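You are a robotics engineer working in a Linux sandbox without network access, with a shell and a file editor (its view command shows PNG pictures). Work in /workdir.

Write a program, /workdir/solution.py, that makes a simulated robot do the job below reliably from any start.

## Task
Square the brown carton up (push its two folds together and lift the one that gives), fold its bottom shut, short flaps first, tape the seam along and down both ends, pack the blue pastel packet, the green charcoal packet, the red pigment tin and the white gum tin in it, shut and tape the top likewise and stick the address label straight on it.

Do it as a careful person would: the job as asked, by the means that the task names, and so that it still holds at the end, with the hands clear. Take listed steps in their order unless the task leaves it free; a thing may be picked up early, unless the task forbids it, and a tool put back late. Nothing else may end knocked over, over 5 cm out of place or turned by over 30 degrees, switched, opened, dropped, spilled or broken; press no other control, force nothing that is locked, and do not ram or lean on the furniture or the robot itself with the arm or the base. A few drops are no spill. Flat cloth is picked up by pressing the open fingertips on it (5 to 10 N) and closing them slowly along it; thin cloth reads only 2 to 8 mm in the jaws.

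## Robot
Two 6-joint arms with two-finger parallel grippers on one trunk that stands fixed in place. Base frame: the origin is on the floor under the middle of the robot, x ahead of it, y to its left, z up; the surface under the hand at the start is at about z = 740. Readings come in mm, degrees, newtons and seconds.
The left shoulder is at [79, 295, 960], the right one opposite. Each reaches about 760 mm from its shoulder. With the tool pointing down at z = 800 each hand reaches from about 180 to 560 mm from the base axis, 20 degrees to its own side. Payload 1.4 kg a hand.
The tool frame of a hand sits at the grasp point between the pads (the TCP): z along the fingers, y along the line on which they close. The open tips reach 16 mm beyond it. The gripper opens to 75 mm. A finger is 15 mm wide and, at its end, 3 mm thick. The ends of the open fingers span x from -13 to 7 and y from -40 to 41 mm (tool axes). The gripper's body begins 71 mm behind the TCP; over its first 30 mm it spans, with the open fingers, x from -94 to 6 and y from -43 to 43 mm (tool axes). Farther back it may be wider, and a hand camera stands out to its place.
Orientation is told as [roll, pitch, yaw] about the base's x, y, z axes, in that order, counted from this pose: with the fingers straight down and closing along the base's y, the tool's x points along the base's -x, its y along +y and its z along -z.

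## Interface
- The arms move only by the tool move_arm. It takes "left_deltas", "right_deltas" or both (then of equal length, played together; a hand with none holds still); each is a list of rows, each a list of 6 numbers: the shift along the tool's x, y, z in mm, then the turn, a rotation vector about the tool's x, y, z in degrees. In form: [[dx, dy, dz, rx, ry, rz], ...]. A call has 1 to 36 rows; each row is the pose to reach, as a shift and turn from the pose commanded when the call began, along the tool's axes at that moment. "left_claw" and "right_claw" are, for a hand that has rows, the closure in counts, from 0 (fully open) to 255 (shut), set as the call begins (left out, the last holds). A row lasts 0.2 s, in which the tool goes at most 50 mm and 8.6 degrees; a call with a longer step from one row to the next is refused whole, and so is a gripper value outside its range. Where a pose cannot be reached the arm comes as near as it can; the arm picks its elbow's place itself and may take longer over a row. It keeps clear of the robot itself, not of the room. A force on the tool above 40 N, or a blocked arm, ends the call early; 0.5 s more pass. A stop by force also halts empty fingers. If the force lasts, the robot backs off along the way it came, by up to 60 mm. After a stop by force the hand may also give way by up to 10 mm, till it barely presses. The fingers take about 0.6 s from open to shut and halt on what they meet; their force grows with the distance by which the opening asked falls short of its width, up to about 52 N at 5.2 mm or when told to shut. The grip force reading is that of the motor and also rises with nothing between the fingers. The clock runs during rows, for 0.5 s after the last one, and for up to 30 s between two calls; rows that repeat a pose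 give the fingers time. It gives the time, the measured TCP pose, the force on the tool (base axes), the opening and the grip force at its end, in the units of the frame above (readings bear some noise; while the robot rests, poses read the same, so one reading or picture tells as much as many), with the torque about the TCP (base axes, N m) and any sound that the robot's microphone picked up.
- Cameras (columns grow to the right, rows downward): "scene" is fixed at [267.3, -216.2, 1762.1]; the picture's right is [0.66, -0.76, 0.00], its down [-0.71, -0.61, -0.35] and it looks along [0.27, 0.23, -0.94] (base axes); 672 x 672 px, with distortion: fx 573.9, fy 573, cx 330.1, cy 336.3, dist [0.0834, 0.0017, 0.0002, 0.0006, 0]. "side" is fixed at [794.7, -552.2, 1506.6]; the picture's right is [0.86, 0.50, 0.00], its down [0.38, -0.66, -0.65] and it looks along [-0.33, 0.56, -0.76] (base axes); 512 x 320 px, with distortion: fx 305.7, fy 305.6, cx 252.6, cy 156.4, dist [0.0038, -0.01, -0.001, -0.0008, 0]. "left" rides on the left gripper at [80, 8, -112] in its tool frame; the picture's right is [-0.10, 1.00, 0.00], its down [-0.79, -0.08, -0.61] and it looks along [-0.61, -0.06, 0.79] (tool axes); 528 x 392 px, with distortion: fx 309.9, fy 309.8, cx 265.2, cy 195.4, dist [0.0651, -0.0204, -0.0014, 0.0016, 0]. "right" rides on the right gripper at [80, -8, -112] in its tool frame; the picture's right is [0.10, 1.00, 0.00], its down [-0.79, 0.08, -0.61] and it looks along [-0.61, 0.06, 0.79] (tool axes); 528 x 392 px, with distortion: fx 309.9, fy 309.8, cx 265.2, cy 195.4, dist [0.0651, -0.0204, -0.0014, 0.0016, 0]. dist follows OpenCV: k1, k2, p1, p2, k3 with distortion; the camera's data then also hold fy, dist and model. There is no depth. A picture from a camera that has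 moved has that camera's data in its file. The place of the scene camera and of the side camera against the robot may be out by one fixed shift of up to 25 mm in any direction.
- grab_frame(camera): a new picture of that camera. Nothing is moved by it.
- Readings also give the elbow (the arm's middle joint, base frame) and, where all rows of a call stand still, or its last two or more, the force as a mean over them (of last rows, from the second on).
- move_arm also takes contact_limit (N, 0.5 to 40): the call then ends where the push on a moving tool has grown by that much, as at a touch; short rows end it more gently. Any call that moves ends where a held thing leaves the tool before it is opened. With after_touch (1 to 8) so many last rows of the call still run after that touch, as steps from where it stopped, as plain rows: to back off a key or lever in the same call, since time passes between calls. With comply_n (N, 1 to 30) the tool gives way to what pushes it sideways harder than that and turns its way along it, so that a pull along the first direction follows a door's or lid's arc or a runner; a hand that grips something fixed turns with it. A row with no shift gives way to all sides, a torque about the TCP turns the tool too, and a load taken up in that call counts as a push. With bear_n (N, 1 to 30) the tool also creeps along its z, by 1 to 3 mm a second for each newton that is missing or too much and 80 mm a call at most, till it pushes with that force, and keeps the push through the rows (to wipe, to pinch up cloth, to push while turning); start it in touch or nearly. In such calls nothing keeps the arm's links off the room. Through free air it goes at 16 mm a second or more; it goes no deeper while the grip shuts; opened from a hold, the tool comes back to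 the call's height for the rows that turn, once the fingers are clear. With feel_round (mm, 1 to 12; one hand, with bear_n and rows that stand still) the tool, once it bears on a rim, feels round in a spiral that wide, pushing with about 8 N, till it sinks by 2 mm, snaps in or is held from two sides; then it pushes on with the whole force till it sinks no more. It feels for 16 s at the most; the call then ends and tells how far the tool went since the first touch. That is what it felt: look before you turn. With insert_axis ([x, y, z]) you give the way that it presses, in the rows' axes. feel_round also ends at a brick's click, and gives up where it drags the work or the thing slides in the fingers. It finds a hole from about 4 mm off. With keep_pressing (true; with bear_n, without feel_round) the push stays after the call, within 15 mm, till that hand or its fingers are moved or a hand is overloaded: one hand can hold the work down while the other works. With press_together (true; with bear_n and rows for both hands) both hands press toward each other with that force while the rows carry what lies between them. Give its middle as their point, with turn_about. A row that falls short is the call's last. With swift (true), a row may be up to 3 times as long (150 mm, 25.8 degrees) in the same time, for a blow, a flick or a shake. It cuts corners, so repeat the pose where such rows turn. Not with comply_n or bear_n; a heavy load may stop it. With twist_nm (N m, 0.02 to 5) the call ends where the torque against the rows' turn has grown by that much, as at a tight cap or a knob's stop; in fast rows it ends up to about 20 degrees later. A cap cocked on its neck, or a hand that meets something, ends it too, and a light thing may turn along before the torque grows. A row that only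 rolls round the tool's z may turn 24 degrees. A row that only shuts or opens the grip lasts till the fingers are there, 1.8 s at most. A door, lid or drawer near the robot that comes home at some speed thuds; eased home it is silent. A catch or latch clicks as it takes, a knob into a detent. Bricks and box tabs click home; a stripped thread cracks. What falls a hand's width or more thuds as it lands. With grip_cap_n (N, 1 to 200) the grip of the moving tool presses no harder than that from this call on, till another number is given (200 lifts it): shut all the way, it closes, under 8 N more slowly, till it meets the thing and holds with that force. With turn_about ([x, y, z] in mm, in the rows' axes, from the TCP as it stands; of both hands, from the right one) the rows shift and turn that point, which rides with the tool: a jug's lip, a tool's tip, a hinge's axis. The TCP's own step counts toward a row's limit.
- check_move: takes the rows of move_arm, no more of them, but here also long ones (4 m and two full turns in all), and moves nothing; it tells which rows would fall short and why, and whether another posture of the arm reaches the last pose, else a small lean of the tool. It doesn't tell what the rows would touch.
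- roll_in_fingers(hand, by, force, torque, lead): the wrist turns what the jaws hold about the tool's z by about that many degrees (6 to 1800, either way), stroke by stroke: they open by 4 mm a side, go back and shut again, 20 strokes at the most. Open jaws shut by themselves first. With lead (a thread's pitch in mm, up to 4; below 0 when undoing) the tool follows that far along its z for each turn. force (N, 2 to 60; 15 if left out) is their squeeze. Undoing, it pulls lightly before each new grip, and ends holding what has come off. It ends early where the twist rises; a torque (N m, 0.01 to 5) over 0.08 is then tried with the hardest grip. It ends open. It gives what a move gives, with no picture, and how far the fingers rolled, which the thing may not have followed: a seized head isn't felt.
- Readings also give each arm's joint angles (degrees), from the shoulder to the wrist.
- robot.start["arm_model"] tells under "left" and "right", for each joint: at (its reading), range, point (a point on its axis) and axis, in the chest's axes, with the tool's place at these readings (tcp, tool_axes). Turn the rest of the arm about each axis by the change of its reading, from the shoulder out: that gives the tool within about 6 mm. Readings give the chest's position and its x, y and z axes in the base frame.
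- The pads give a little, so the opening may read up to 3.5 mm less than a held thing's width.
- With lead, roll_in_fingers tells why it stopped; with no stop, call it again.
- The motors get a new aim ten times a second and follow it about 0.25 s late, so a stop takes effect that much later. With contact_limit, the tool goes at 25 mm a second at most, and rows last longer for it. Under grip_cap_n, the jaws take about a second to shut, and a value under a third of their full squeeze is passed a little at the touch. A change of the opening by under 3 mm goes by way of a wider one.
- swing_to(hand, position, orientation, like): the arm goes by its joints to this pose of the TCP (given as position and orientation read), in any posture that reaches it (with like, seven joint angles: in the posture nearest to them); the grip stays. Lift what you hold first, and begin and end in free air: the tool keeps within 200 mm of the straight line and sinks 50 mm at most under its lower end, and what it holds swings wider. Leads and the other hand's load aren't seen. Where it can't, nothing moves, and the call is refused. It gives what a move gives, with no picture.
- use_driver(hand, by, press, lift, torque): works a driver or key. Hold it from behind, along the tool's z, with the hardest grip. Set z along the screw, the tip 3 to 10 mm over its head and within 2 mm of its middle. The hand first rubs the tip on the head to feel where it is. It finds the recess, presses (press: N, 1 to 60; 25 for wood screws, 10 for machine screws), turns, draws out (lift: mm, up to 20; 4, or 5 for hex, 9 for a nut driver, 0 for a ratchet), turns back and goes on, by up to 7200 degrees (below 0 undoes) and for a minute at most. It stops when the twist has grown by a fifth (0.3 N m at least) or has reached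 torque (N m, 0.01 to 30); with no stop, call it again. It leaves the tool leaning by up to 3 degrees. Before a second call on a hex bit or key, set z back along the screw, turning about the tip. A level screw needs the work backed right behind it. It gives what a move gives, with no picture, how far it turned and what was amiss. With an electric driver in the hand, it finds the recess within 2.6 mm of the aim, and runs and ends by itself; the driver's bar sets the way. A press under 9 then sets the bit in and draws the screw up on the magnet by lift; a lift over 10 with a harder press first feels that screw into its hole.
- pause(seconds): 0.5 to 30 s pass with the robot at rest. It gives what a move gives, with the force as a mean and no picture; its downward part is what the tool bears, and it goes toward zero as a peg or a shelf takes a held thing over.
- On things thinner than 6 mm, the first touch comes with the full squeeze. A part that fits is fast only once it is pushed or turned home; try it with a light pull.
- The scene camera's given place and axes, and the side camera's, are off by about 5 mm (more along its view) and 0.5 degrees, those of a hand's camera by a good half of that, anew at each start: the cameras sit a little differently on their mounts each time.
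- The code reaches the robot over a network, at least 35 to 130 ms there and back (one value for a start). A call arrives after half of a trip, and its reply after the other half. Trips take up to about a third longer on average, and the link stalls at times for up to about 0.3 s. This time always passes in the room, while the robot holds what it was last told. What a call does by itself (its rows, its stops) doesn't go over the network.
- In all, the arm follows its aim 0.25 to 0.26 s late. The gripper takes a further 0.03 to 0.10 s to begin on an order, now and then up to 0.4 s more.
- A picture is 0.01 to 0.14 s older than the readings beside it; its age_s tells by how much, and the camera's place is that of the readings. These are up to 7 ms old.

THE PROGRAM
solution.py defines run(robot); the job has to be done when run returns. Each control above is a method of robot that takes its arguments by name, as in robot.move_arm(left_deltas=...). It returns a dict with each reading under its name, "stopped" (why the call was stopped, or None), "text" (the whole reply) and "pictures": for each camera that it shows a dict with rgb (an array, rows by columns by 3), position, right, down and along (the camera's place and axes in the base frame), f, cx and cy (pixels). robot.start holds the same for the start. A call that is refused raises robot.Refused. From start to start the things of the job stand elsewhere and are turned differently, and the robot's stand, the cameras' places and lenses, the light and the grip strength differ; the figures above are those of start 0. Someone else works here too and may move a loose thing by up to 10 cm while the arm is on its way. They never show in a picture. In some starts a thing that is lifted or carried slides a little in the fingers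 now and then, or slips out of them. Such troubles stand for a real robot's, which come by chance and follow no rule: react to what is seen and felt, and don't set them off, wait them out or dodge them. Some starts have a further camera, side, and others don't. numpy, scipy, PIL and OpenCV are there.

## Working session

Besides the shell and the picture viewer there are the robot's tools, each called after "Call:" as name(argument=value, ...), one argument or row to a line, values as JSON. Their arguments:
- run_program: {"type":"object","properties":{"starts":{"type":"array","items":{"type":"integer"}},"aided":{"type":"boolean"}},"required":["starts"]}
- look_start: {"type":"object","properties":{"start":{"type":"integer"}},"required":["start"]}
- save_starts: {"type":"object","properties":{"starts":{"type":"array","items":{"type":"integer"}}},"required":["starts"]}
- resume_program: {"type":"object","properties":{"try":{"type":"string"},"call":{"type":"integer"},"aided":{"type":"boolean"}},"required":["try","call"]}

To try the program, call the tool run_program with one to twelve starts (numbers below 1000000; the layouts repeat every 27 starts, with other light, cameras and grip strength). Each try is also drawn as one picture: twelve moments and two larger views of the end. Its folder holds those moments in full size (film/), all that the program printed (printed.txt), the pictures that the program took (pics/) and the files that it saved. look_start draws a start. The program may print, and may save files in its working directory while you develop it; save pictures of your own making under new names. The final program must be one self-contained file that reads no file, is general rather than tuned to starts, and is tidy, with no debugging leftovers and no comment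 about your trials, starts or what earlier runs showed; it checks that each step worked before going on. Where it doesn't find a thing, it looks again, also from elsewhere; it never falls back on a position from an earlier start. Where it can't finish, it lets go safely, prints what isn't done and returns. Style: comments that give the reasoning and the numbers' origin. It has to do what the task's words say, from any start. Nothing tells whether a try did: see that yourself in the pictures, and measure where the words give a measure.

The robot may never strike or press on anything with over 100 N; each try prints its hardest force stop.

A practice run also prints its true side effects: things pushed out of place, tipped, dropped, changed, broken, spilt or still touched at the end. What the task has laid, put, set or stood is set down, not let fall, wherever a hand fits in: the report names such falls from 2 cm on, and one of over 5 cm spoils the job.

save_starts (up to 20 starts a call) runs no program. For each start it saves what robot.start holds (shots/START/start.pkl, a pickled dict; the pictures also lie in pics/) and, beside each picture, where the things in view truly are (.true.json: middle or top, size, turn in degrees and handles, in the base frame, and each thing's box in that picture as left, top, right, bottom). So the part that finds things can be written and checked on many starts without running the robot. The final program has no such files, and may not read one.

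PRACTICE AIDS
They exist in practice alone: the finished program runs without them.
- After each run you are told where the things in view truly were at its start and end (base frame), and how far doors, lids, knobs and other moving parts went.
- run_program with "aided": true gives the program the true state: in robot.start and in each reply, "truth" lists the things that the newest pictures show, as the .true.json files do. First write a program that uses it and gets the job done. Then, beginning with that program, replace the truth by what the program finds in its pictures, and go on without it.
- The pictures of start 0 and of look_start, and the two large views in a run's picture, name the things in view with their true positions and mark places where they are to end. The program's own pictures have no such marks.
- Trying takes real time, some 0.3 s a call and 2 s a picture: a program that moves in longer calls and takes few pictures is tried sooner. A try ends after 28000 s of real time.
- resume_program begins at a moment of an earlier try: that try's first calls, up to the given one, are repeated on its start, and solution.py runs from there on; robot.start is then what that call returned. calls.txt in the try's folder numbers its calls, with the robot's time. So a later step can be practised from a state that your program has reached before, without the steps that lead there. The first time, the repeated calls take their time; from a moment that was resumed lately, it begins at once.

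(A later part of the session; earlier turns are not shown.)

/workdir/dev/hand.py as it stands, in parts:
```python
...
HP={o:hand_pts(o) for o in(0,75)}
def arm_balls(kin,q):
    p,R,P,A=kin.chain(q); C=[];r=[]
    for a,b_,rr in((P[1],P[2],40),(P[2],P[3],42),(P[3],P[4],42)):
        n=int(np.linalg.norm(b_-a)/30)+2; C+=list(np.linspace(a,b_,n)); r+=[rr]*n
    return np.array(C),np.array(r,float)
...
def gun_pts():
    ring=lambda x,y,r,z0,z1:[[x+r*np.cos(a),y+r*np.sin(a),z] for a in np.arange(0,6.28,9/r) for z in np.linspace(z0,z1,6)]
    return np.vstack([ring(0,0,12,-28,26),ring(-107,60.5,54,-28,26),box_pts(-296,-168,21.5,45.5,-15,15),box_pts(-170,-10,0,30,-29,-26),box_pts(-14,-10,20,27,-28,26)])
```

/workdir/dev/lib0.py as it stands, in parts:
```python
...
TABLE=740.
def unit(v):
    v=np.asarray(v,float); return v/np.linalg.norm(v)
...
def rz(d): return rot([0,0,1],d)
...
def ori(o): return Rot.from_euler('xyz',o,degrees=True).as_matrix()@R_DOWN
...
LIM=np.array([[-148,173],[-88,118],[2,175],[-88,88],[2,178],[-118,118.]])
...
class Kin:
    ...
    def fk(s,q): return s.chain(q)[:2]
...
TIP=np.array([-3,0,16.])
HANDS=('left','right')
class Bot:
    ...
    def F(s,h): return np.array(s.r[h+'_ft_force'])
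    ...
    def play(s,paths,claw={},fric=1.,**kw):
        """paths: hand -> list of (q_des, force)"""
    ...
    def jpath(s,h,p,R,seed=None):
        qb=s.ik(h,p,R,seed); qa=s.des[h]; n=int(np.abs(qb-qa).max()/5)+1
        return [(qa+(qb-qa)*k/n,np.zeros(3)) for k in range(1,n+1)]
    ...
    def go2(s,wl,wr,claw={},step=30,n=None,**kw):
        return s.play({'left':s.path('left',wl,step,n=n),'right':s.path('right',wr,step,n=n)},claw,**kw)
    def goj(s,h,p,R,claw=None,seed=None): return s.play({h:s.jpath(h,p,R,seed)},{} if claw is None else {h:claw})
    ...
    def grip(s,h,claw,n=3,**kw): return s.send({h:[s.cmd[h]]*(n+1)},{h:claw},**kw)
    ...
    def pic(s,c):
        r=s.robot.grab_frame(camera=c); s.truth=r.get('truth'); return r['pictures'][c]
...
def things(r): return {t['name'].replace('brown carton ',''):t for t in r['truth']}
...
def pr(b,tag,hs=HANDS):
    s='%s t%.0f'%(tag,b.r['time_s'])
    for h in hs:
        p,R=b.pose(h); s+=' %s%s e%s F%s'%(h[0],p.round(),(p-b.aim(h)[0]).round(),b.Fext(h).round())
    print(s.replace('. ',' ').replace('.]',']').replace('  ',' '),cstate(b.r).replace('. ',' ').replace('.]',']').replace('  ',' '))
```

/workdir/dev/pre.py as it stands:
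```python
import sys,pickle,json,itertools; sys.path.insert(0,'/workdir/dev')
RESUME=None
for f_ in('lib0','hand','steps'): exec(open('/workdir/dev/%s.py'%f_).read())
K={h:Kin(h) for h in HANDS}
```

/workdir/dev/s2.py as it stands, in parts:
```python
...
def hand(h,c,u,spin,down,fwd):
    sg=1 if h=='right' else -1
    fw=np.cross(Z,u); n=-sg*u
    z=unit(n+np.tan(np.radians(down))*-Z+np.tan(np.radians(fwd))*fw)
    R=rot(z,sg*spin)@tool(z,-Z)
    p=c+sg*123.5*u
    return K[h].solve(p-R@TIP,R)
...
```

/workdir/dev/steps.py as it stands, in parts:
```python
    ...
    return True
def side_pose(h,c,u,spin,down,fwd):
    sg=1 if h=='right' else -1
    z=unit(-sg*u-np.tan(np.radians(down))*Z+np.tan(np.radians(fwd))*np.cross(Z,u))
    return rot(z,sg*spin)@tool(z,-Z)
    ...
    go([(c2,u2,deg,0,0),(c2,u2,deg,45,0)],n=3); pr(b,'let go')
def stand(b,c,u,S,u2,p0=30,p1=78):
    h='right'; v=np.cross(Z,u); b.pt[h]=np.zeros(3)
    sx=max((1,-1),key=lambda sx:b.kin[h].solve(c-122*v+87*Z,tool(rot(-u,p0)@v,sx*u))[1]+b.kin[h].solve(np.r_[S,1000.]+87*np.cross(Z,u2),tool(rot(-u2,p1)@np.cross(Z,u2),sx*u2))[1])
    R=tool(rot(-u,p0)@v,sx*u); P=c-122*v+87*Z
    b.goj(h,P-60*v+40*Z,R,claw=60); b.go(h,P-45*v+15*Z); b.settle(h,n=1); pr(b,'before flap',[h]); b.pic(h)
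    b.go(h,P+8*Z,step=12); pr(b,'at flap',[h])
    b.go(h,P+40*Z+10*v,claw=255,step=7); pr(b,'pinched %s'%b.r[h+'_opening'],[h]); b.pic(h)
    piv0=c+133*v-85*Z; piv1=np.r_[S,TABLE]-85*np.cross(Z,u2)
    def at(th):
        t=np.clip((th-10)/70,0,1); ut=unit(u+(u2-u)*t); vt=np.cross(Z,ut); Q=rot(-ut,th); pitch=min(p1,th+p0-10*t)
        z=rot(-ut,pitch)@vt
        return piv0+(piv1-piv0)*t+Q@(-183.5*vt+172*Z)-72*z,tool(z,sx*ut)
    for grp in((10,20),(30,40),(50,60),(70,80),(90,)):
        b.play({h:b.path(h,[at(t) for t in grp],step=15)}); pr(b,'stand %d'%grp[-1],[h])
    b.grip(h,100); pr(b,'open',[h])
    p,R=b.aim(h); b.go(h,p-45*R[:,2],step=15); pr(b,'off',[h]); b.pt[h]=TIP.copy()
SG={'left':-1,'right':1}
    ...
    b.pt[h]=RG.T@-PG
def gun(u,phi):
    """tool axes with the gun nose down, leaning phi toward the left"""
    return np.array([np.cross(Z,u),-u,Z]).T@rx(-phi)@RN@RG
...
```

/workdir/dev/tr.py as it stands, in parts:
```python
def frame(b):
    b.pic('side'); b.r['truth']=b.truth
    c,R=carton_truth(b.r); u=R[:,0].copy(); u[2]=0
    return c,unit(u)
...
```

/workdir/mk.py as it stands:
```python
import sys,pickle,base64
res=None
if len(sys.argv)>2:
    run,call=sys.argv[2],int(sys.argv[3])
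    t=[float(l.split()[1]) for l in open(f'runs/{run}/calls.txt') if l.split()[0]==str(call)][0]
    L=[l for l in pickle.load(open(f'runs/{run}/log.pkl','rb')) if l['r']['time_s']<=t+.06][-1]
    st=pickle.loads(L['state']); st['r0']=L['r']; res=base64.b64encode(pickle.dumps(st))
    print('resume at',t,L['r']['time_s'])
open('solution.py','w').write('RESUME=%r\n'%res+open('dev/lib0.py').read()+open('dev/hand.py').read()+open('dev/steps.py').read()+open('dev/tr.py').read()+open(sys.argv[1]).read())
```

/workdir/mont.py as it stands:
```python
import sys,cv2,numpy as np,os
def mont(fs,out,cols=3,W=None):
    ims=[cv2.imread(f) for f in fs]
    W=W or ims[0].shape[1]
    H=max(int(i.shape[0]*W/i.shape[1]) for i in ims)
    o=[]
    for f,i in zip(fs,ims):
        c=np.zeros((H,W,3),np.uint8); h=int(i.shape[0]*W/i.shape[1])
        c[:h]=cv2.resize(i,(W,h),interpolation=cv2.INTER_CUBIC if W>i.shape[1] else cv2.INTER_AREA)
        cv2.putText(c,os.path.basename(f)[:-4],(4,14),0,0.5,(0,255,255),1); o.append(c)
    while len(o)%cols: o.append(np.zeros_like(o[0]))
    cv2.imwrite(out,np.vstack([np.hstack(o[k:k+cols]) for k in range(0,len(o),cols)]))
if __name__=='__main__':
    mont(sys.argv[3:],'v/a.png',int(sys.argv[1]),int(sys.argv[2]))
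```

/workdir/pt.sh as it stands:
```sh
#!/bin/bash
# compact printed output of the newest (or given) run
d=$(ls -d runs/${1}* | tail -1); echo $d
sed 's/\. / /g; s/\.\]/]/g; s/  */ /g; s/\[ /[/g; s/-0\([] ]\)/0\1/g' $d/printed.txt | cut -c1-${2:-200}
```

Call:
resume_program(
  try="028_start6",
  call=137,
  aided=true,
)

```text
start 6: the program ran to its end; ended at 257 s after 29 calls; force stops 0; side effects: parcel gun is still touched; picture: runs/032_start6/film.png
truly, at the start (base frame, mm): brown carton middle [455.0, -65.0, 742.0], turned -90.0 degrees; blue pastel packet middle [427.0, 185.0, 752.0], turned 106.0 degrees; brown carton inside top [410.0, -65.0, 828.0], turned -90.0 degrees; green charcoal packet middle [335.0, 150.0, 751.0], turned -94.0 degrees; red pigment tin middle [531.0, 276.0, 761.0], turned -90.0 degrees; white gum tin middle [603.0, 266.0, 758.0], turned -108.0 degrees; address label middle [620.0, 155.0, 815.0], turned -90.0 degrees; brown carton left bottom flap middle [365.0, -30.0, 749.0], turned to 0.0 degrees (shut 90.0, open 0.0); brown carton front bottom flap middle [361.0, -65.0, 742.0], turned to 0.0 degrees (shut 90.0, open 0.0); brown carton back bottom flap middle [361.0, -235.0, 752.0], turned to 0.0 degrees (shut 90.0, open 0.0); brown carton left wall middle [455.0, -30.0, 749.0], turned to 2.0 degrees (shut 90.0, open 0.0); brown carton right bottom flap middle [365.0, -270.0, 745.0], turned to -0.0 degrees (shut 90.0, open 0.0); brown carton back wall middle [455.0, -235.0, 752.0], turned to 178.0 degrees (shut 90.0, open 0.0); label feeder middle [646.0, 155.0, 777.0], turned -90.0 degrees; brown carton right wall middle [455.0, -270.0, 745.0], turned to 2.0 degrees (shut 90.0, open 0.0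); brown carton left top flap middle [545.0, -30.0, 749.0], turned to 0.0 degrees (shut 90.0, open 0.0)
truly, at the end (base frame, mm): brown carton middle [397.0, -142.0, 876.0], turned -36.0 degrees; blue pastel packet middle [427.0, 185.0, 752.0], turned 106.0 degrees; brown carton inside top [447.0, -71.0, 921.0], turned -36.0 degrees; green charcoal packet middle [335.0, 150.0, 751.0], turned -94.0 degrees; red pigment tin middle [531.0, 276.0, 761.0], turned -90.0 degrees; white gum tin middle [603.0, 266.0, 758.0], turned -108.0 degrees; address label middle [620.0, 155.0, 815.0], turned -90.0 degrees; red tape gun middle [438.0, -376.0, 1124.0], turned 22.0 degrees; brown carton left wall middle [347.0, 0.0, 876.0], turned to 90.9 degrees (shut 90.0, open 0.0); brown carton left bottom flap middle [382.0, -24.0, 917.0], turned to 98.1 degrees (shut 90.0, open 0.0); brown carton left top flap middle [347.0, 0.0, 787.0], turned to 0.7 degrees (shut 90.0, open 0.0); brown carton back bottom flap middle [470.0, -34.0, 927.0], turned to 89.5 degrees (shut 90.0, open 0.0); brown carton front bottom flap middle [422.0, -107.0, 927.0], turned to 90.6 degrees (shut 90.0, open 0.0); brown carton back wall middle [495.0, 1.0, 876.0], turned to 89.1 degrees (shut 90.0, open 0.0); brown carton back top flap middle [495.0, 1.0, 783.0], turned to 0.2 degrees (shut 90.0, open 0.0); brown carton right bottom flap middle [510.0, -117.0, 917.0], turned to 98.7 degrees (shut 90.0, open 0.0)
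truly, parts that move: brown carton left bottom flap turns from 90 (shut) to 0 (open) degrees: 0 at the start, 0 to 98.1 on the way, 98.1 at the end; brown carton front bottom flap turns from 90 (shut) to 0 (open) degrees: 0 at the start, 0 to 90.6 on the way, 90.6 at the end; brown carton back bottom flap turns from 90 (shut) to 0 (open) degrees: 0 at the start, 0 to 89.5 on the way, 89.5 at the end; brown carton left wall turns from 90 (shut) to 0 (open) degrees: 2 at the start, 2 to 90.9 on the way, 90.9 at the end; brown carton right bottom flap turns from 90 (shut) to 0 (open) degrees: -0 at the start, -0 to 98.7 on the way, 98.7 at the end; brown carton back wall turns from 90 (shut) to 0 (open) degrees: 178 at the start, 89.1 to 178 on the way, 89.1 at the end; brown carton right wall turns from 90 (shut) to 0 (open) degrees: 2 at the start, 2 to 90.9 on the way, 90.9 at the end; brown carton left top flap turns from 90 (shut) to 0 (open) degrees: 0 at the start, 0 to 0.7 on the way, 0.7 at the end
  0 -100] bbf=89 btf=-2 fbf=91 lbf=98 lw=91 rbf=99 rw=91
top4 t 220.8 roller [-83.5   1.6  65.3] true-read [-0.4 22.7  5.1] F [ 1.2  1.9 -5.9] c [444. -70. 876.] u [ 81. -58.  -0.] v [  -0.     rip
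top5 t 222.7 roller [-104.6   -0.6   64.8] true-read [-0.6 22.3  5.7] F [-1.4 -2.  -1.3] c [445. -70. 876.] u [ 81. -58.  -0.] v [  -0.     rip
off t 224.5 roller [-145.1   -1.2   56.3] true-read [-3.  22.4  4.2] F [-2.3 -2.5  4.3] c [445. -70. 876.] u [ 81. -58.  -0.] v [  -0.     None
down1 t 226.1 roller [-138.9   -2.    27.7] true-read [-0.2 23.8  6.3] F [-2.7 -2.   3.4] c [445. -70. 876.] u [ 81. -58.  -0.] v [  -0.     None
touch t 227.5 roller [-136.6   -4.4   30.6] true-read [-1.6 20.7  5.3] F [0.3 1.1 1. ] c [445. -70. 876.] u [ 81. -58.  -0.] v [  -0.     None
F1 t 229.0 roller [-136.3   -1.9   30.5] true-read [-2.3 20.   6.8] F [2.3 2.  0.4] c [445. -70. 876.] u [ 81. -58.  -0.] v [  -0.     None
F2 t 230.5 roller [-136.6    0.9   22.7] true-read [-3.2 22.8  5.6] F [3.8 2.5 0. ] c [445. -70. 876.] u [ 81. -58.  -0.] v [  -0.     None
F3 t 231.9 roller [-136.9   -0.3   19.3] true-read [-4.1 21.9  5.3] F [ 1.8 -1.4  1.2] c [445. -70. 876.] u [ 81. -58.  -0.] v [  -0.     rip
F4 t 233.4 roller [-136.4   -0.8   14.5] true-read [-3.9 20.7  5.1] F [ 5.6  1.9 -0.1] c [445. -70. 876.] u [ 81. -58.  -0.] v [  -0.     None
F5 t 234.9 roller [-137.2    1.1    9.4] true-read [-5.2 22.9  4. ] F [ 6.5  2.1 -0. ] c [445. -70. 876.] u [ 81. -58.  -0.] v [  -0.     rip
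F5 t 236.3 roller [-136.1   -1.1    1.5] true-read [-4.  21.6  5.8] F [ 4.3 -1.   0.8] c [446. -70. 876.] u [ 82. -58.  -0.] v [  -0.     None
phi62 t 237.8 roller [-136.     1.7    2.3] true-read [-3.1 22.2  5.4] F [ 4.3  2.2 -3. ] c [446. -70. 876.] u [ 82. -58.  -0.] v [  -0.     None
phi55 t 239.2 roller [-136.4   -1.3   -0.5] true-read [-4.  21.7  3.5] F [ 4.4  3.  -3.1] c [446. -70. 876.] u [ 82. -58.  -0.] v [  -0.     None
phi48 t 240.7 roller [-135.2    2.    -0.4] true-read [-3.7 24.6  4.6] F [ 3.5  2.  -2.7] c [446. -70. 876.] u [ 82. -58.  -0.] v [  -0.     None
phi42 t 242.2 roller [-136.7   -4.1   -1.9] true-read [-5.6 22.5  3.2] F [ 3.8  3.1 -3.6] c [446. -70. 876.] u [ 82. -58.  -0.] v [  -0.     None
phi36 t 243.7 roller [-138.6   -0.6   -2.7] true-read [-4.9 24.4  4. ] F [ 3.5  2.7 -3. ] c [446. -70. 876.] u [ 82. -58.  -0.] v [  -0.     snap
away t 245.1 roller [-167.4   -7.5  -15.9] true-read [-1.8 22.7  2.5] F [-2.8 -3.6  6.3] c [446. -70. 876.] u [ 82. -58.  -0.] v [  -0.     None
```

```bash
cd /workdir; ./pt.sh 032 170; p=runs/032_start6/pics; python3 mont.py 2 700 $(ls $p/*.png | tail -4) 
```

```text
runs/032_start6
[28, 38, 56, 75, 75, 81, 92, 106, 124, 134, 144, 128, 114, 104, 95, 87, 66, 44]
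held t219 l[495 -38 930] e[6 -3 1] F[0 -1 -14] r[403 -64 939] e[-31 16 -1] F[-1 1 -8] c [443 -72 876] u [81 -58 0] v [0 0 -100] bbf=89 btf=-2 fbf=91 lbf=98 lw=91 rbf=99 r
top4 t 220.8 roller [-83.5 1.6 65.3] true-read [-0.4 22.7 5.1] F [1.2 1.9 -5.9] c [444 -70 876] u [81 -58 0] v [0 rip
top5 t 222.7 roller [-104.6 -0.6 64.8] true-read [-0.6 22.3 5.7] F [-1.4 -2 -1.3] c [445 -70 876] u [81 -58 0] v [0 rip
off t 224.5 roller [-145.1 -1.2 56.3] true-read [-3 22.4 4.2] F [-2.3 -2.5 4.3] c [445 -70 876] u [81 -58 0] v [0 None
down1 t 226.1 roller [-138.9 -2 27.7] true-read [-0.2 23.8 6.3] F [-2.7 -2 3.4] c [445 -70 876] u [81 -58 0] v [0 None
touch t 227.5 roller [-136.6 -4.4 30.6] true-read [-1.6 20.7 5.3] F [0.3 1.1 1 ] c [445 -70 876] u [81 -58 0] v [0 None
F1 t 229.0 roller [-136.3 -1.9 30.5] true-read [-2.3 20 6.8] F [2.3 2 0.4] c [445 -70 876] u [81 -58 0] v [0 None
F2 t 230.5 roller [-136.6 0.9 22.7] true-read [-3.2 22.8 5.6] F [3.8 2.5 0 ] c [445 -70 876] u [81 -58 0] v [0 None
F3 t 231.9 roller [-136.9 -0.3 19.3] true-read [-4.1 21.9 5.3] F [1.8 -1.4 1.2] c [445 -70 876] u [81 -58 0] v [0 rip
F4 t 233.4 roller [-136.4 -0.8 14.5] true-read [-3.9 20.7 5.1] F [5.6 1.9 -0.1] c [445 -70 876] u [81 -58 0] v [0 None
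F5 t 234.9 roller [-137.2 1.1 9.4] true-read [-5.2 22.9 4 ] F [6.5 2.1 0 ] c [445 -70 876] u [81 -58 0] v [0 rip
F5 t 236.3 roller [-136.1 -1.1 1.5] true-read [-4 21.6 5.8] F [4.3 -1 0.8] c [446 -70 876] u [82 -58 0] v [0 None
phi62 t 237.8 roller [-136 1.7 2.3] true-read [-3.1 22.2 5.4] F [4.3 2.2 -3 ] c [446 -70 876] u [82 -58 0] v [0 None
phi55 t 239.2 roller [-136.4 -1.3 -0.5] true-read [-4 21.7 3.5] F [4.4 3 -3.1] c [446 -70 876] u [82 -58 0] v [0 None
phi48 t 240.7 roller [-135.2 2 -0.4] true-read [-3.7 24.6 4.6] F [3.5 2 -2.7] c [446 -70 876] u [82 -58 0] v [0 None
phi42 t 242.2 roller [-136.7 -4.1 -1.9] true-read [-5.6 22.5 3.2] F [3.8 3.1 -3.6] c [446 -70 876] u [82 -58 0] v [0 None
phi36 t 243.7 roller [-138.6 -0.6 -2.7] true-read [-4.9 24.4 4 ] F [3.5 2.7 -3 ] c [446 -70 876] u [82 -58 0] v [0 snap
away t 245.1 roller [-167.4 -7.5 -15.9] true-read [-1.8 22.7 2.5] F [-2.8 -3.6 6.3] c [446 -70 876] u [82 -58 0] v [0 None
```

View /workdir/v/a.png

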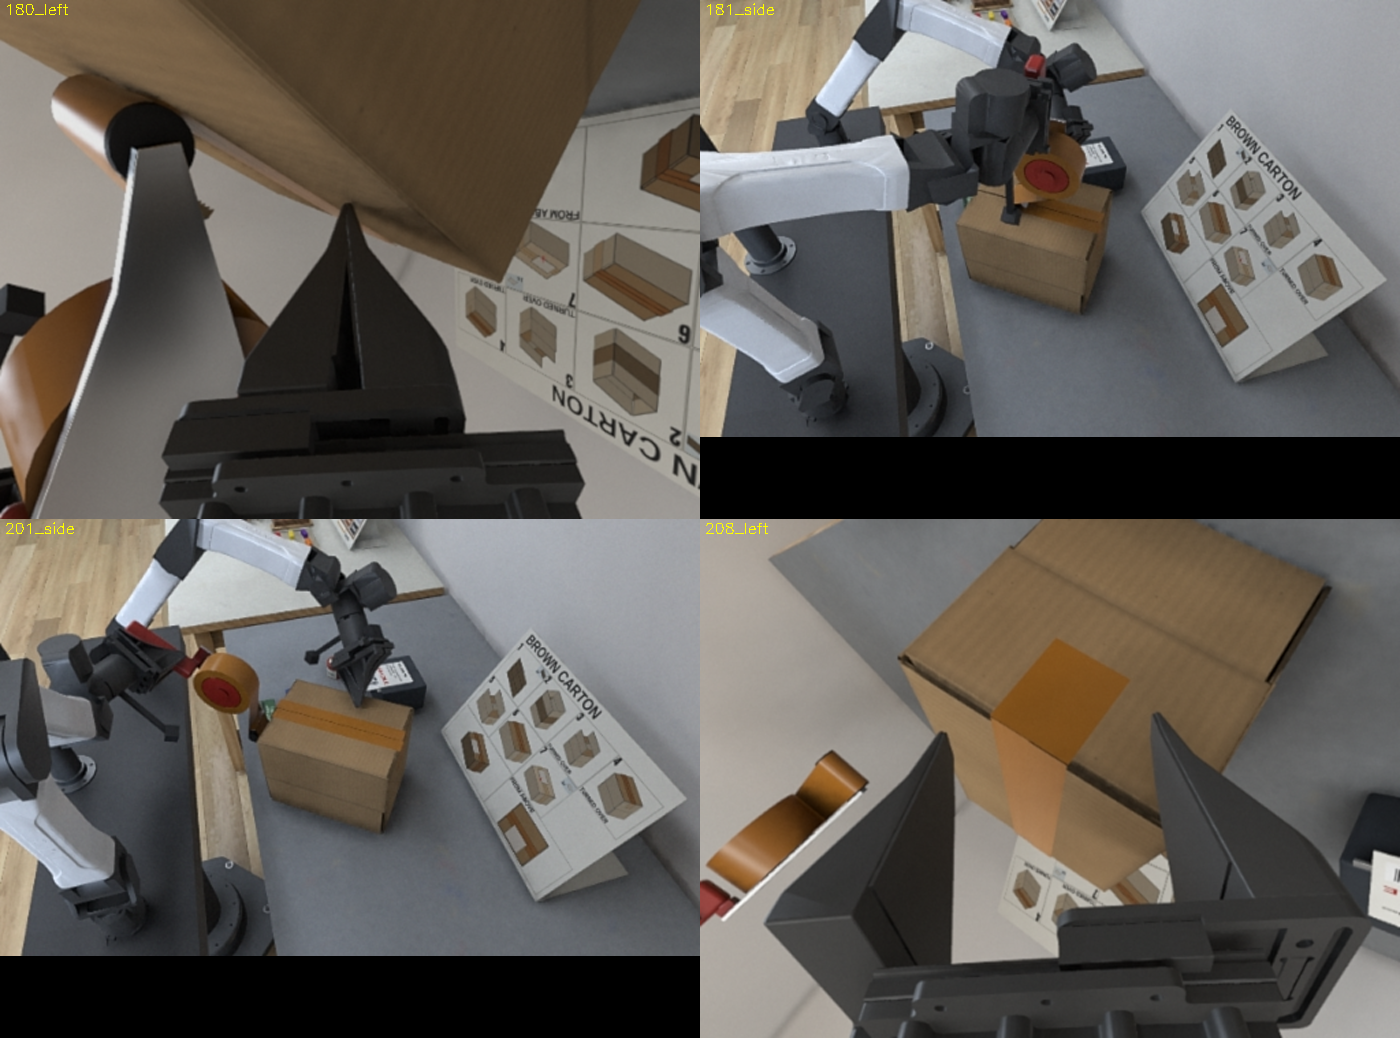

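```bash
cd /workdir
cat >> dev/hand.py <<'E'
def margins(h,P,R):
    """vectorised Kin.solve: TCP P (n,3), axes R (n,3,3)"""
    s=1 if h=='right' else -1
    w=P-R@np.array([44,0,166.3])-[60,-300.*s,960]; psi=np.arctan2(w[:,1],w[:,0]); c,si=np.cos(psi)[:,None],np.sin(psi)[:,None]
    Q0=c*R[:,0]+si*R[:,1]; Q1=c*R[:,1]-si*R[:,0]
    be=np.arctan2(Q0[:,2],R[:,2,2]); be=np.where(be<-np.pi/3,be+2*np.pi,be)
    r=np.hypot(w[:,0],w[:,1])-20-74*np.sin(be); z=w[:,2]-74*np.cos(be); D=np.hypot(r,z)
    e=np.arccos(np.clip((D*D-264**2-252.25**2)/(2*264*252.25),-1,1))
    j2=np.arctan2(r,z)-np.arctan2(252.25*np.sin(e),264+252.25*np.cos(e))
    q=np.degrees(np.stack([s*psi,j2,e,be-j2-e,s*np.arcsin(np.clip(-Q1[:,2],-1,1)),s*np.arctan2(Q1[:,0],Q1[:,1])],1))+[0,0,13.76,-13.76,90,0]
    return q,np.minimum(np.minimum(q-LIM[:,0],LIM[:,1]-q).min(1),(512-D)/2)
RS=Rot.random(30000,random_state=1).as_matrix(); RS=RS[RS[:,2,2]<.1]
HULL={o:HP[o][__import__('scipy.spatial').spatial.ConvexHull(HP[o]).vertices] for o in HP}
def off_plane(R,n,op=0):
    """least angle (deg) by which the hand stays off a plane with outward normal n that the tip touches"""
    V=HULL[op]-TIP; V=V[V[:,2]<-20]; V=V/np.linalg.norm(V,axis=1)[:,None]
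    return np.degrees(np.arcsin(((n@R)@V.T).min(1)))
E
cat > dev/s8.py <<'E'
exec(open('dev/pre.py').read())
for cx,cy,yaw in((446,-68,54),(400,-70,55),(400,-70,45),(365,-70,45),(390,-110,30),(400,-70,15)):
  c=np.array([cx,cy,876.]); f=rz(yaw)@X; u=np.cross(f,Z)
  for name,ax,half,d,w in(('ends',u,123.5,f,70),('long',-f,88.5,u,100)):
    s=''
    for h in HANDS:
        n=SG[h]*ax; a=off_plane(RS,n); R=RS[a>6]
        m=np.min([margins(h,c+half*n+df*d+dz*Z-R@TIP,R)[1] for df,dz in((-w,-40),(-w,50),(-30,50),(-30,20))],0)
        ang=np.degrees(np.arccos(-R[:,:,2]@n)); i=np.argmax(np.minimum(m,10)-.1*ang)
        s+=' %s n=%d m=%.0f tilt %.0f z %s'%(h,(m>5).sum(),m[i],ang[i],(np.array([u,f,Z])@R[i,:,2]*100).round())
    print((cx,cy,yaw),name,s)
E
python3 dev/s8.py; tail -1 runs/032_start6/calls.txt
```

```text
(446, -68, 54) ends  left n=666 m=11 tilt 13 z [ 97.  12. -19.] right n=0 m=-7 tilt 53 z [-60.  67. -43.]
(446, -68, 54) long  left n=245 m=13 tilt 25 z [ 33. -91. -25.] right n=367 m=12 tilt 21 z [-23.  94. -27.]
(400, -70, 55) ends  left n=654 m=11 tilt 12 z [ 98.  13. -16.] right n=0 m=3 tilt 54 z [-58.  61. -54.]
(400, -70, 55) long  left n=334 m=11 tilt 20 z [ 25. -94. -23.] right n=188 m=11 tilt 27 z [-35.  89. -29.]
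(400, -70, 45) ends  left n=576 m=10 tilt 16 z [ 96.   4. -28.] right n=36 m=11 tilt 49 z [-66.  60. -45.]
(400, -70, 45) long  left n=200 m=10 tilt 30 z [ 38. -86. -33.] right n=184 m=10 tilt 37 z [-46.  80. -38.]
(365, -70, 45) ends  left n=571 m=10 tilt 16 z [ 96.   9. -25.] right n=49 m=12 tilt 48 z [-67.  64. -37.]
(365, -70, 45) long  left n=247 m=11 tilt 28 z [ 35. -88. -31.] right n=115 m=11 tilt 42 z [ 46.  75. -48.]
(390, -110, 30) ends  left n=540 m=14 tilt 19 z [ 95.  -6. -32.] right n=125 m=11 tilt 42 z [-75.  51. -43.]
(390, -110, 30) long  left n=66 m=10 tilt 41 z [ 58. -76. -30.] right n=215 m=11 tilt 30 z [ 32.  86. -39.]
(400, -70, 15) ends  left n=610 m=12 tilt 13 z [ 97.  -4. -23.] right n=423 m=11 tilt 23 z [-92.  28. -28.]
(400, -70, 15) long  left n=0 m=-15 tilt 54 z [ 75. -59. -31.] right n=615 m=11 tilt 9 z [  8.  99. -12.]
166 256.9 s grab_frame
```

```bash
cd /workdir; python3 - <<'E'
s=open('dev/steps.py').read()
i=s.index('def side_pose'); j=s.index('def stand')
s=s[:i]+'''def flip(b,c,u,c2,u2,F=7,sense=1):
    """squeeze the long walls, lift and spin the carton half a turn"""
    def place(t,z):
        ut=unit(u+(u2-u)*t); return np.r_[(c+(c2-c)*t)[:2],z],np.cross(Z,ut),rz(np.degrees(np.arctan2(np.cross(u,ut)[2],u@ut)))
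    key=[(0,841,0),(0,920,10),(.5,930,90),(1,920,170),(1,827,180)]; R0={}
    for h in HANDS:
        n=-SG[h]*np.cross(Z,u); tilt=np.degrees(np.arccos(-RS[:,:,2]@n)); R=RS[tilt<28]; m=[]
        for t,z,a in key:
            p,f,Q=place(t,z); Rt=Q@R@rz(SG[h]*sense*a); P=p-SG[h]*88.5*f-Rt@TIP
            m+=[margins(h,P,Rt)[1],((Rt[:,2]@HULL[0].T).min(1)+P[:,2]-TABLE-15)/2]
        m=np.min(m,0); i=np.argmax(np.minimum(m,10)-.2*tilt[tilt<28]); R0[h]=R[i]; print(h,'margin',m[i],'tilt',tilt[tilt<28][i])
    def at(h,t,z,a,gap=0,F=0):
        p,f,Q=place(t,z); n=-SG[h]*f
        return p+(88.5+gap)*n,Q@R0[h]@rz(SG[h]*sense*a),-F*n+(.6*Z if F else 0)
    def go(ws,tag,**k):
        b.go2(*[[at(h,*w) for w in ws] for h in HANDS],**k); pr(b,tag)
    b.play({h:b.jpath(h,*at(h,0,960,0,60)[:2]) for h in HANDS},{h:255 for h in HANDS})
    go([(0,841,0,25)],'beside')
    go([(0,841,0,0),(0,841,0,0,F)],'squeezed',n=4)
    go([(0,920,10,0,F)],'up',n=5); b.pic('side')
    for t,z,a in((.25,930,50),(.5,930,90),(.75,930,130),(1,920,170)): go([(t,z,a,0,F)],'spin %d'%a,n=6)
    b.pic('side')
    go([(1,827,180,0,F)],'down',n=8)
    go([(1,827,180,0,0),(1,827,180,30,0)],'let go',n=3)
    go([(1,960,180,50,0)],'clear')
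'''+s[j:]
s=s.replace('def gun(u,phi)','''def put_gun(b,P,R):
    h='right'; b.pt[h]=np.zeros(3)
    b.goj(h,P+130*Z,R); b.go(h,P+25*Z); b.go(h,P,F=3.9*-Z,step=6); pr(b,'gun down',[h])
    b.mem['load'+h]=(0,np.zeros(3)); b.W[h]=np.zeros(3); b.grip(h,60); b.go(h,P+90*Z); b.pt[h]=TIP.copy(); b.pic(h); print(things(dict(truth=b.truth)).get('red tape gun'))
def gun(u,phi)''')
open('dev/steps.py','w').write(s)
E
cat > dev/e19.py <<'E'
def main(b):
    put_gun(b,np.array([437,-528,766.]),rz(27)@RG)
    c,u=frame(b); f=rz(52)@X
    b.go('right',np.array([380,-400,930.]))
    flip(b,c,u,np.array([400,-70,0.]),np.cross(f,Z)); b.pic('side')
E
python3 mk.py dev/e19.py 032_start6 166
```

```text
resume at 256.9 256.7
```

Call:
resume_program(
  try="032_start6",
  call=166,
  aided=true,
)

```text
start 6: the program ran to its end; ended at 304 s after 23 calls; force stops 0; side effects: none; picture: runs/033_start6/film.png
truly, at the start (base frame, mm): brown carton middle [455.0, -65.0, 742.0], turned -90.0 degrees; blue pastel packet middle [427.0, 185.0, 752.0], turned 106.0 degrees; brown carton inside top [410.0, -65.0, 828.0], turned -90.0 degrees; green charcoal packet middle [335.0, 150.0, 751.0], turned -94.0 degrees; red pigment tin middle [531.0, 276.0, 761.0], turned -90.0 degrees; white gum tin middle [603.0, 266.0, 758.0], turned -108.0 degrees; address label middle [620.0, 155.0, 815.0], turned -90.0 degrees; brown carton left bottom flap middle [365.0, -30.0, 749.0], turned to 0.0 degrees (shut 90.0, open 0.0); brown carton front bottom flap middle [361.0, -65.0, 742.0], turned to 0.0 degrees (shut 90.0, open 0.0); brown carton back bottom flap middle [361.0, -235.0, 752.0], turned to 0.0 degrees (shut 90.0, open 0.0); brown carton left wall middle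 [455.0, -30.0, 749.0], turned to 2.0 degrees (shut 90.0, open 0.0); brown carton right bottom flap middle [365.0, -270.0, 745.0], turned to -0.0 degrees (shut 90.0, open 0.0); brown carton back wall middle [455.0, -235.0, 752.0], turned to 178.0 degrees (shut 90.0, open 0.0); label feeder middle [646.0, 155.0, 777.0], turned -90.0 degrees; brown carton right wall middle [455.0, -270.0, 745.0], turned to 2.0 degrees (shut 90.0, open 0.0); brown carton left top flap middle [545.0, -30.0, 749.0], turned to 0.0 degrees (shut 90.0, open 0.0)
truly, at the end (base frame, mm): brown carton middle [447.0, -197.0, 876.0], turned -57.0 degrees; blue pastel packet middle [427.0, 185.0, 752.0], turned 106.0 degrees; brown carton inside top [520.0, -149.0, 921.0], turned -57.0 degrees; green charcoal packet middle [335.0, 150.0, 751.0], turned -94.0 degrees; red pigment tin middle [531.0, 276.0, 761.0], turned -90.0 degrees; white gum tin middle [603.0, 266.0, 758.0], turned -108.0 degrees; address label middle [620.0, 155.0, 815.0], turned -90.0 degrees; brown carton left wall middle [452.0, -46.0, 876.0], turned to 90.9 degrees (shut 90.0, open 0.0); brown carton left bottom flap middle [476.0, -82.0, 918.0], turned to 97.1 degrees (shut 90.0, open 0.0); brown carton left top flap middle [452.0, -47.0, 787.0], turned to 0.7 degrees (shut 90.0, open 0.0); brown carton back bottom flap middle [555.0, -123.0, 928.0], turned to 89.4 degrees (shut 90.0, open 0.0); brown carton front bottom flap middle [483.0, -173.0, 927.0], turned to 90.5 degrees (shut 90.0, open 0.0); brown carton back wall middle [591.0, -99.0, 876.0], turned to 89.1 degrees (shut 90.0, open 0.0); brown carton front top flap middle [448.0, -197.0, 783.0], turned to 1.4 degrees (shut 90.0, open 0.0); brown carton back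 top flap middle [591.0, -99.0, 783.0], turned to 0.1 degrees (shut 90.0, open 0.0); label feeder middle [646.0, 155.0, 777.0], turned -90.0 degrees
truly, parts that move: brown carton left bottom flap turns from 90 (shut) to 0 (open) degrees: 0 at the start, 0 to 98.1 on the way, 97.1 at the end; brown carton front bottom flap turns from 90 (shut) to 0 (open) degrees: 0 at the start, 0 to 90.6 on the way, 90.5 at the end; brown carton back bottom flap turns from 90 (shut) to 0 (open) degrees: 0 at the start, 0 to 89.5 on the way, 89.4 at the end; brown carton left wall turns from 90 (shut) to 0 (open) degrees: 2 at the start, 2 to 90.9 on the way, 90.9 at the end; brown carton right bottom flap turns from 90 (shut) to 0 (open) degrees: -0 at the start, -0 to 98.7 on the way, 97.8 at the end; brown carton back wall turns from 90 (shut) to 0 (open) degrees: 178 at the start, 89.1 to 178 on the way, 89.1 at the end; brown carton right wall turns from 90 (shut) to 0 (open) degrees: 2 at the start, 2 to 90.9 on the way, 90.9 at the end; brown carton left top flap turns from 90 (shut) to 0 (open) degrees: 0 at the start, 0 to 0.7 on the way, 0.7 at the end
9] [  -0.    8. -153.] [-33.9  18.4 103.2  54.5  83.  118. ] 14
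UNREACHABLE right [ 398.8 -442.8  899.9] [  -0.    8. -153.] [-31.7  13.3 106.2  56.3  83.2 118. ] 36
UNREACHABLE right [ 389.4 -421.4  915. ] [  -0.    8. -153.] [-29.2   8.4 108.5  58.6  83.4 118. ] 60
UNREACHABLE right [ 380. -400.  930.] [  -0.    8. -153.] [-26.4   3.8 110.2  61.2  83.6 118. ] 88
left margin 4.287597007454764 tilt 27.635210540710602
right margin 13.537973823792441 tilt 18.78603073488407
UNREACHABLE left [531.6  50.9 960. ] [ 85.6 -14.9 173.2] [   8.    49.1   71.9   58.     4.2 -118. ] 460
UNREACHABLE left [511.5  27.1 854.4] [ 85.5 -21.5 173.7] [  11.4   51.8   98.7  -10.2    5.5 -118. ] 7
UNREACHABLE left [511.4  22.3 841. ] [ 85.6 -14.9 173.2] [  12.    54.6   99.7  -18.2    5.8 -118. ] 29
beside t285 l[509 24 838] e[-2 2 -1] F[ 2 -3 -0] r[ 381 -165 840] e[ 0 -2 -1] F[ 4 4 -1] c [ 510 -130 876] u [ 58 -81 -0] v [  0  0 -100] bbf=90 fbf=90 lbf=97 lw=91 rbf=98
squeezed t287 l[496  2 840] e[-1 0 -1] F[-3 -8 1] r[ 396 -142 841] e[ 1 1 -0] F[ 6 7 -1] c [ 509 -151 877] u [ 62 -78 -1] v [ -1  1 -100] bbf=90 fbf=90 lbf=97 lw=91 rbf=98
up t289 l[472 -20 922] e[-25 -22  2] F[-1 1 -0] r[ 408 -138 950] e[13 4 30] F[ 1 3 -2] c [ 519 -148 876] u [ 55 -83 -0] v [ -0  0 -100] bbf=89 fbf=90 lbf=97 lw=91 rbf=98
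spin 50 t291 l[455 -18 930] e[-31 -19 -0] F[ 1 -1 3] r[ 390 -134 951] e[ 8 8 21] F[-4 -4 2] c [ 519 -148 876] u [ 55 -83 -0] v [ -0  0 -100] bbf=89 fbf=90 lbf=97 lw=91 rbf=98
spin 90 t294 l[444 -16 935] e[-31 -17  5] F[ 0 -1 1] r[ 379 -135 941] e[ 8 6 11] F[-3 -3 2] c [ 519 -148 876] u [ 55 -83 -0] v [ -0  0 -100] bbf=89 fbf=90 lbf=97 lw=91 rbf=98
spin 130 t296 l[437 -15 935] e[-28 -15  5] F[ 0 -1 1] r[ 369 -137 938] e[11 3 8] F[-2 -3 2] c [ 519 -148 876] u [ 55 -83 -0] v [ -0  0 -100] bbf=89 fbf=90 lbf=97 lw=91 rbf=98
spin 170 t298 l[432 -15 927] e[-22 -14  7] F[ 2 -2 2] r[ 355 -137 924] e[9 3 4] F[-2 -3 2] c [ 519 -148 876] u [ 55 -83 -0] v [ -0  0 -100] bbf=89 fbf=90 lbf=97 lw=91 rbf=98
down t300 l[431 -14 833] e[-24 -13  6] F[ 2 -2 3] r[ 354 -137 830] e[9 2 3] F[-0 -2 3] c [ 519 -148 876] u [ 55 -83 -0] v [ -0  0 -100] bbf=89 fbf=90 lbf=97 lw=91 rbf=98
let go t302 l[479 23 831] e[ 6 -0 4] F[-6 4 -2] r[ 329 -162 827] e[1 1 0] F[-6 -7 -0] c [ 519 -148 876] u [ 55 -83 -0] v [  0  0 -100] bbf=89 fbf=90 lbf=97 lw=91
clear t304 l[490 38 944] e[ 5 -1 -16] F[-14 10  1] r[ 319 -180 964] e[ 4 -1 4] F[-6 -5 -0] c [ 519 -148 876] u [ 55 -83 -0] v [  0  0 -100] bbf=89 fbf=90 lbf=97 lw=91
```

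```bash
cd /workdir; ./pt.sh 033 200; p=runs/033_start6/pics; python3 mont.py 2 700 $(ls $p/*side.png | tail -4) 
```

```text
runs/033_start6
gun down t267 r[433 -528 765] e[-4 0 -1] F[1 -1 -7] c [446 -70 876] u [82 -58 0] v [0 0 -100] bbf=90 fbf=91 lbf=98 lw=91 rbf=99
{'name': 'red tape gun', 'centre': [474.0, -490.0, 769.0], 'size': [307.0, 125.0, 58.0], 'yaw': 27.0, 'tilt': 0, 'foot_top_z': [740.0, 798.0], 'handles': [[399.0, -549.0, 769.0]]}
UNREACHABLE right [408.2 -464.2 884.9] [0 8 -153] [-33.9 18.4 103.2 54.5 83 118 ] 14
UNREACHABLE right [398.8 -442.8 899.9] [0 8 -153] [-31.7 13.3 106.2 56.3 83.2 118 ] 36
UNREACHABLE right [389.4 -421.4 915 ] [0 8 -153] [-29.2 8.4 108.5 58.6 83.4 118 ] 60
UNREACHABLE right [380 -400 930] [0 8 -153] [-26.4 3.8 110.2 61.2 83.6 118 ] 88
left margin 4.287597007454764 tilt 27.635210540710602
right margin 13.537973823792441 tilt 18.78603073488407
UNREACHABLE left [531.6 50.9 960 ] [85.6 -14.9 173.2] [8 49.1 71.9 58 4.2 -118 ] 460
UNREACHABLE left [511.5 27.1 854.4] [85.5 -21.5 173.7] [11.4 51.8 98.7 -10.2 5.5 -118 ] 7
UNREACHABLE left [511.4 22.3 841 ] [85.6 -14.9 173.2] [12 54.6 99.7 -18.2 5.8 -118 ] 29
beside t285 l[509 24 838] e[-2 2 -1] F[2 -3 0] r[381 -165 840] e[0 -2 -1] F[4 4 -1] c [510 -130 876] u [58 -81 0] v [0 0 -100] bbf=90 fbf=90 lbf=97 lw=91 rbf=98
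squeezed t287 l[496 2 840] e[-1 0 -1] F[-3 -8 1] r[396 -142 841] e[1 1 0] F[6 7 -1] c [509 -151 877] u [62 -78 -1] v [-1 1 -100] bbf=90 fbf=90 lbf=97 lw=91 rbf=98
up t289 l[472 -20 922] e[-25 -22 2] F[-1 1 0] r[408 -138 950] e[13 4 30] F[1 3 -2] c [519 -148 876] u [55 -83 0] v [0 0 -100] bbf=89 fbf=90 lbf=97 lw=91 rbf=98
spin 50 t291 l[455 -18 930] e[-31 -19 0] F[1 -1 3] r[390 -134 951] e[8 8 21] F[-4 -4 2] c [519 -148 876] u [55 -83 0] v [0 0 -100] bbf=89 fbf=90 lbf=97 lw=91 rbf=98
spin 90 t294 l[444 -16 935] e[-31 -17 5] F[0 -1 1] r[379 -135 941] e[8 6 11] F[-3 -3 2] c [519 -148 876] u [55 -83 0] v [0 0 -100] bbf=89 fbf=90 lbf=97 lw=91 rbf=98
spin 130 t296 l[437 -15 935] e[-28 -15 5] F[0 -1 1] r[369 -137 938] e[11 3 8] F[-2 -3 2] c [519 -148 876] u [55 -83 0] v [0 0 -100] bbf=89 fbf=90 lbf=97 lw=91 rbf=98
spin 170 t298 l[432 -15 927] e[-22 -14 7] F[2 -2 2] r[355 -137 924] e[9 3 4] F[-2 -3 2] c [519 -148 876] u [55 -83 0] v [0 0 -100] bbf=89 fbf=90 lbf=97 lw=91 rbf=98
down t300 l[431 -14 833] e[-24 -13 6] F[2 -2 3] r[354 -137 830] e[9 2 3] F[0 -2 3] c [519 -148 876] u [55 -83 0] v [0 0 -100] bbf=89 fbf=90 lbf=97 lw=91 rbf=98
let go t302 l[479 23 831] e[6 0 4] F[-6 4 -2] r[329 -162 827] e[1 1 0] F[-6 -7 0] c [519 -148 876] u [55 -83 0] v [0 0 -100] bbf=89 fbf=90 lbf=97 lw=91
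clear t304 l[490 38 944] e[5 -1 -16] F[-14 10 1] r[319 -180 964] e[4 -1 4] F[-6 -5 0] c [519 -148 876] u [55 -83 0] v [0 0 -100] bbf=89 fbf=90 lbf=97 lw=91
```

View /workdir/v/a.png

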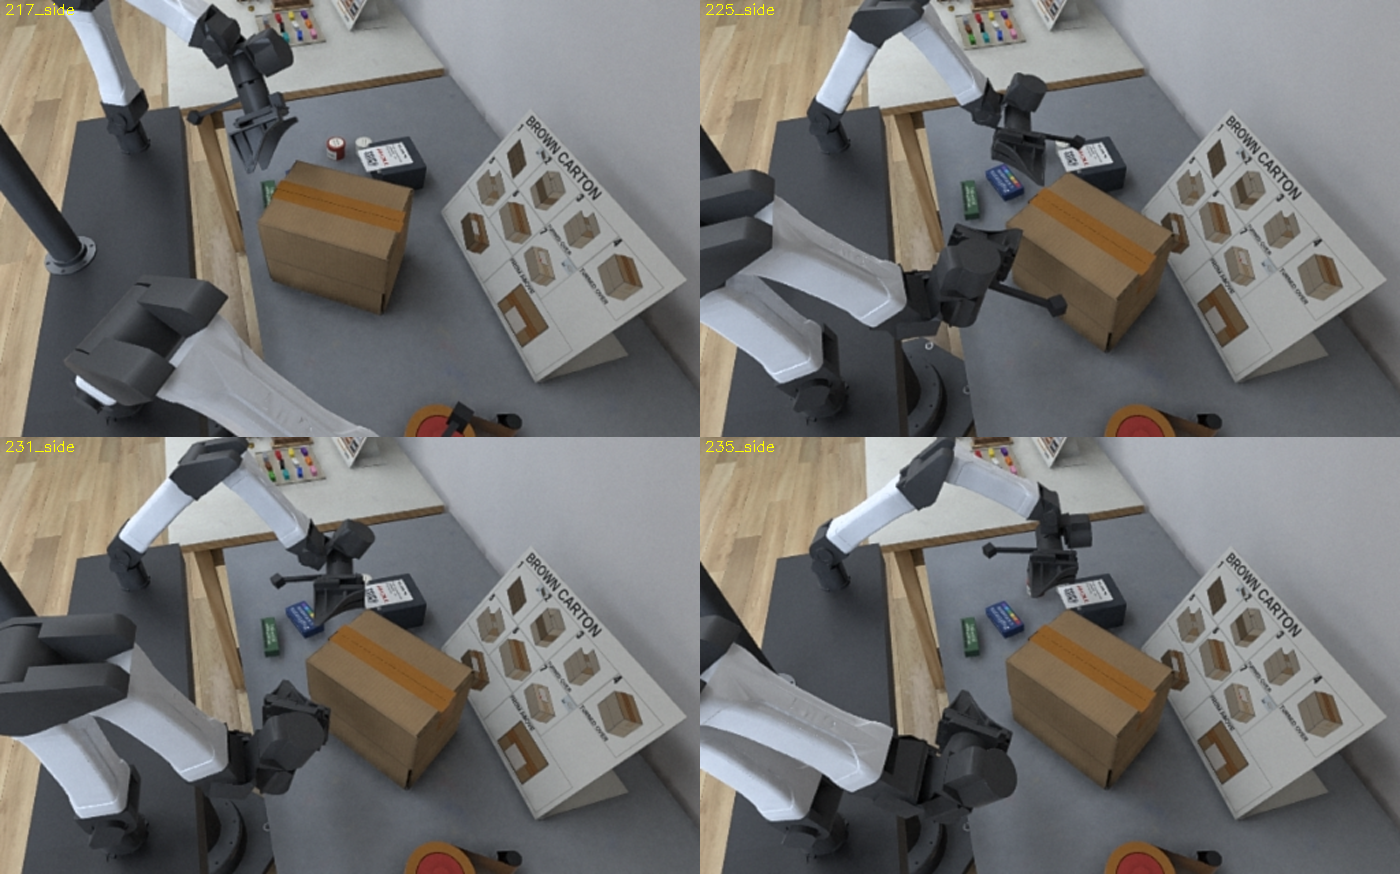

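```bash
cd /workdir
cat > dev/e20.py <<'E'
def main(b):
    h='right'; rng=np.random.default_rng(0); GP=np.vstack([(gun_pts()-PG)@RG,HULL[0]])[::3]
    b.goj('left',np.array([300,420,1000.]),ori([0,-20,0])); b.pic(h)
    def ok(q):
        p,R=b.kin[h].fk(q); W=np.vstack([p+GP@R.T,arm_balls(b.kin[h],q)[0][8:]-40*Z])
        return (W[:,2]>np.where(W[:,0]<220,980,np.where(W[:,1]>-260,960,790))).all() and W[:,0].max()<680 and W[:,1].max()<100 and W[:,0].min()>60
    out=[]
    for k in range(70):
        for _ in range(5000):
            q0=b.des[h]
            if k%2: q=q0+rng.choice([-1,1],6)*3
            else: q=np.clip(q0+rng.normal(0,1,6)*[20,25,25,35,30,45],LIM[:,0]+5,LIM[:,1]-5)
            if (q>LIM[:,0]+2).all() and (q<LIM[:,1]-2).all() and all(ok(q0+(q-q0)*t) for t in np.linspace(.1,1,8)): break
        else: continue
        n=int(np.abs(q-q0).max()/7)+1
        b.play({h:[(q0+(q-q0)*i/n,np.zeros(3)) for i in range(1,n+1)]})
        out.append(dict(q=b.q(h),cmd=b.cmd[h],dir=b.dir[h],p=b.r[h+'_position'],o=b.r[h+'_orientation'],g=things(b.r).get('red tape gun'),F=b.F(h),op=b.r[h+'_opening']))
    pickle.dump(out,open('cal.pkl','wb'))
E
python3 mk.py dev/e20.py 032_start6 166
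```

```text
resume at 256.9 256.7
```

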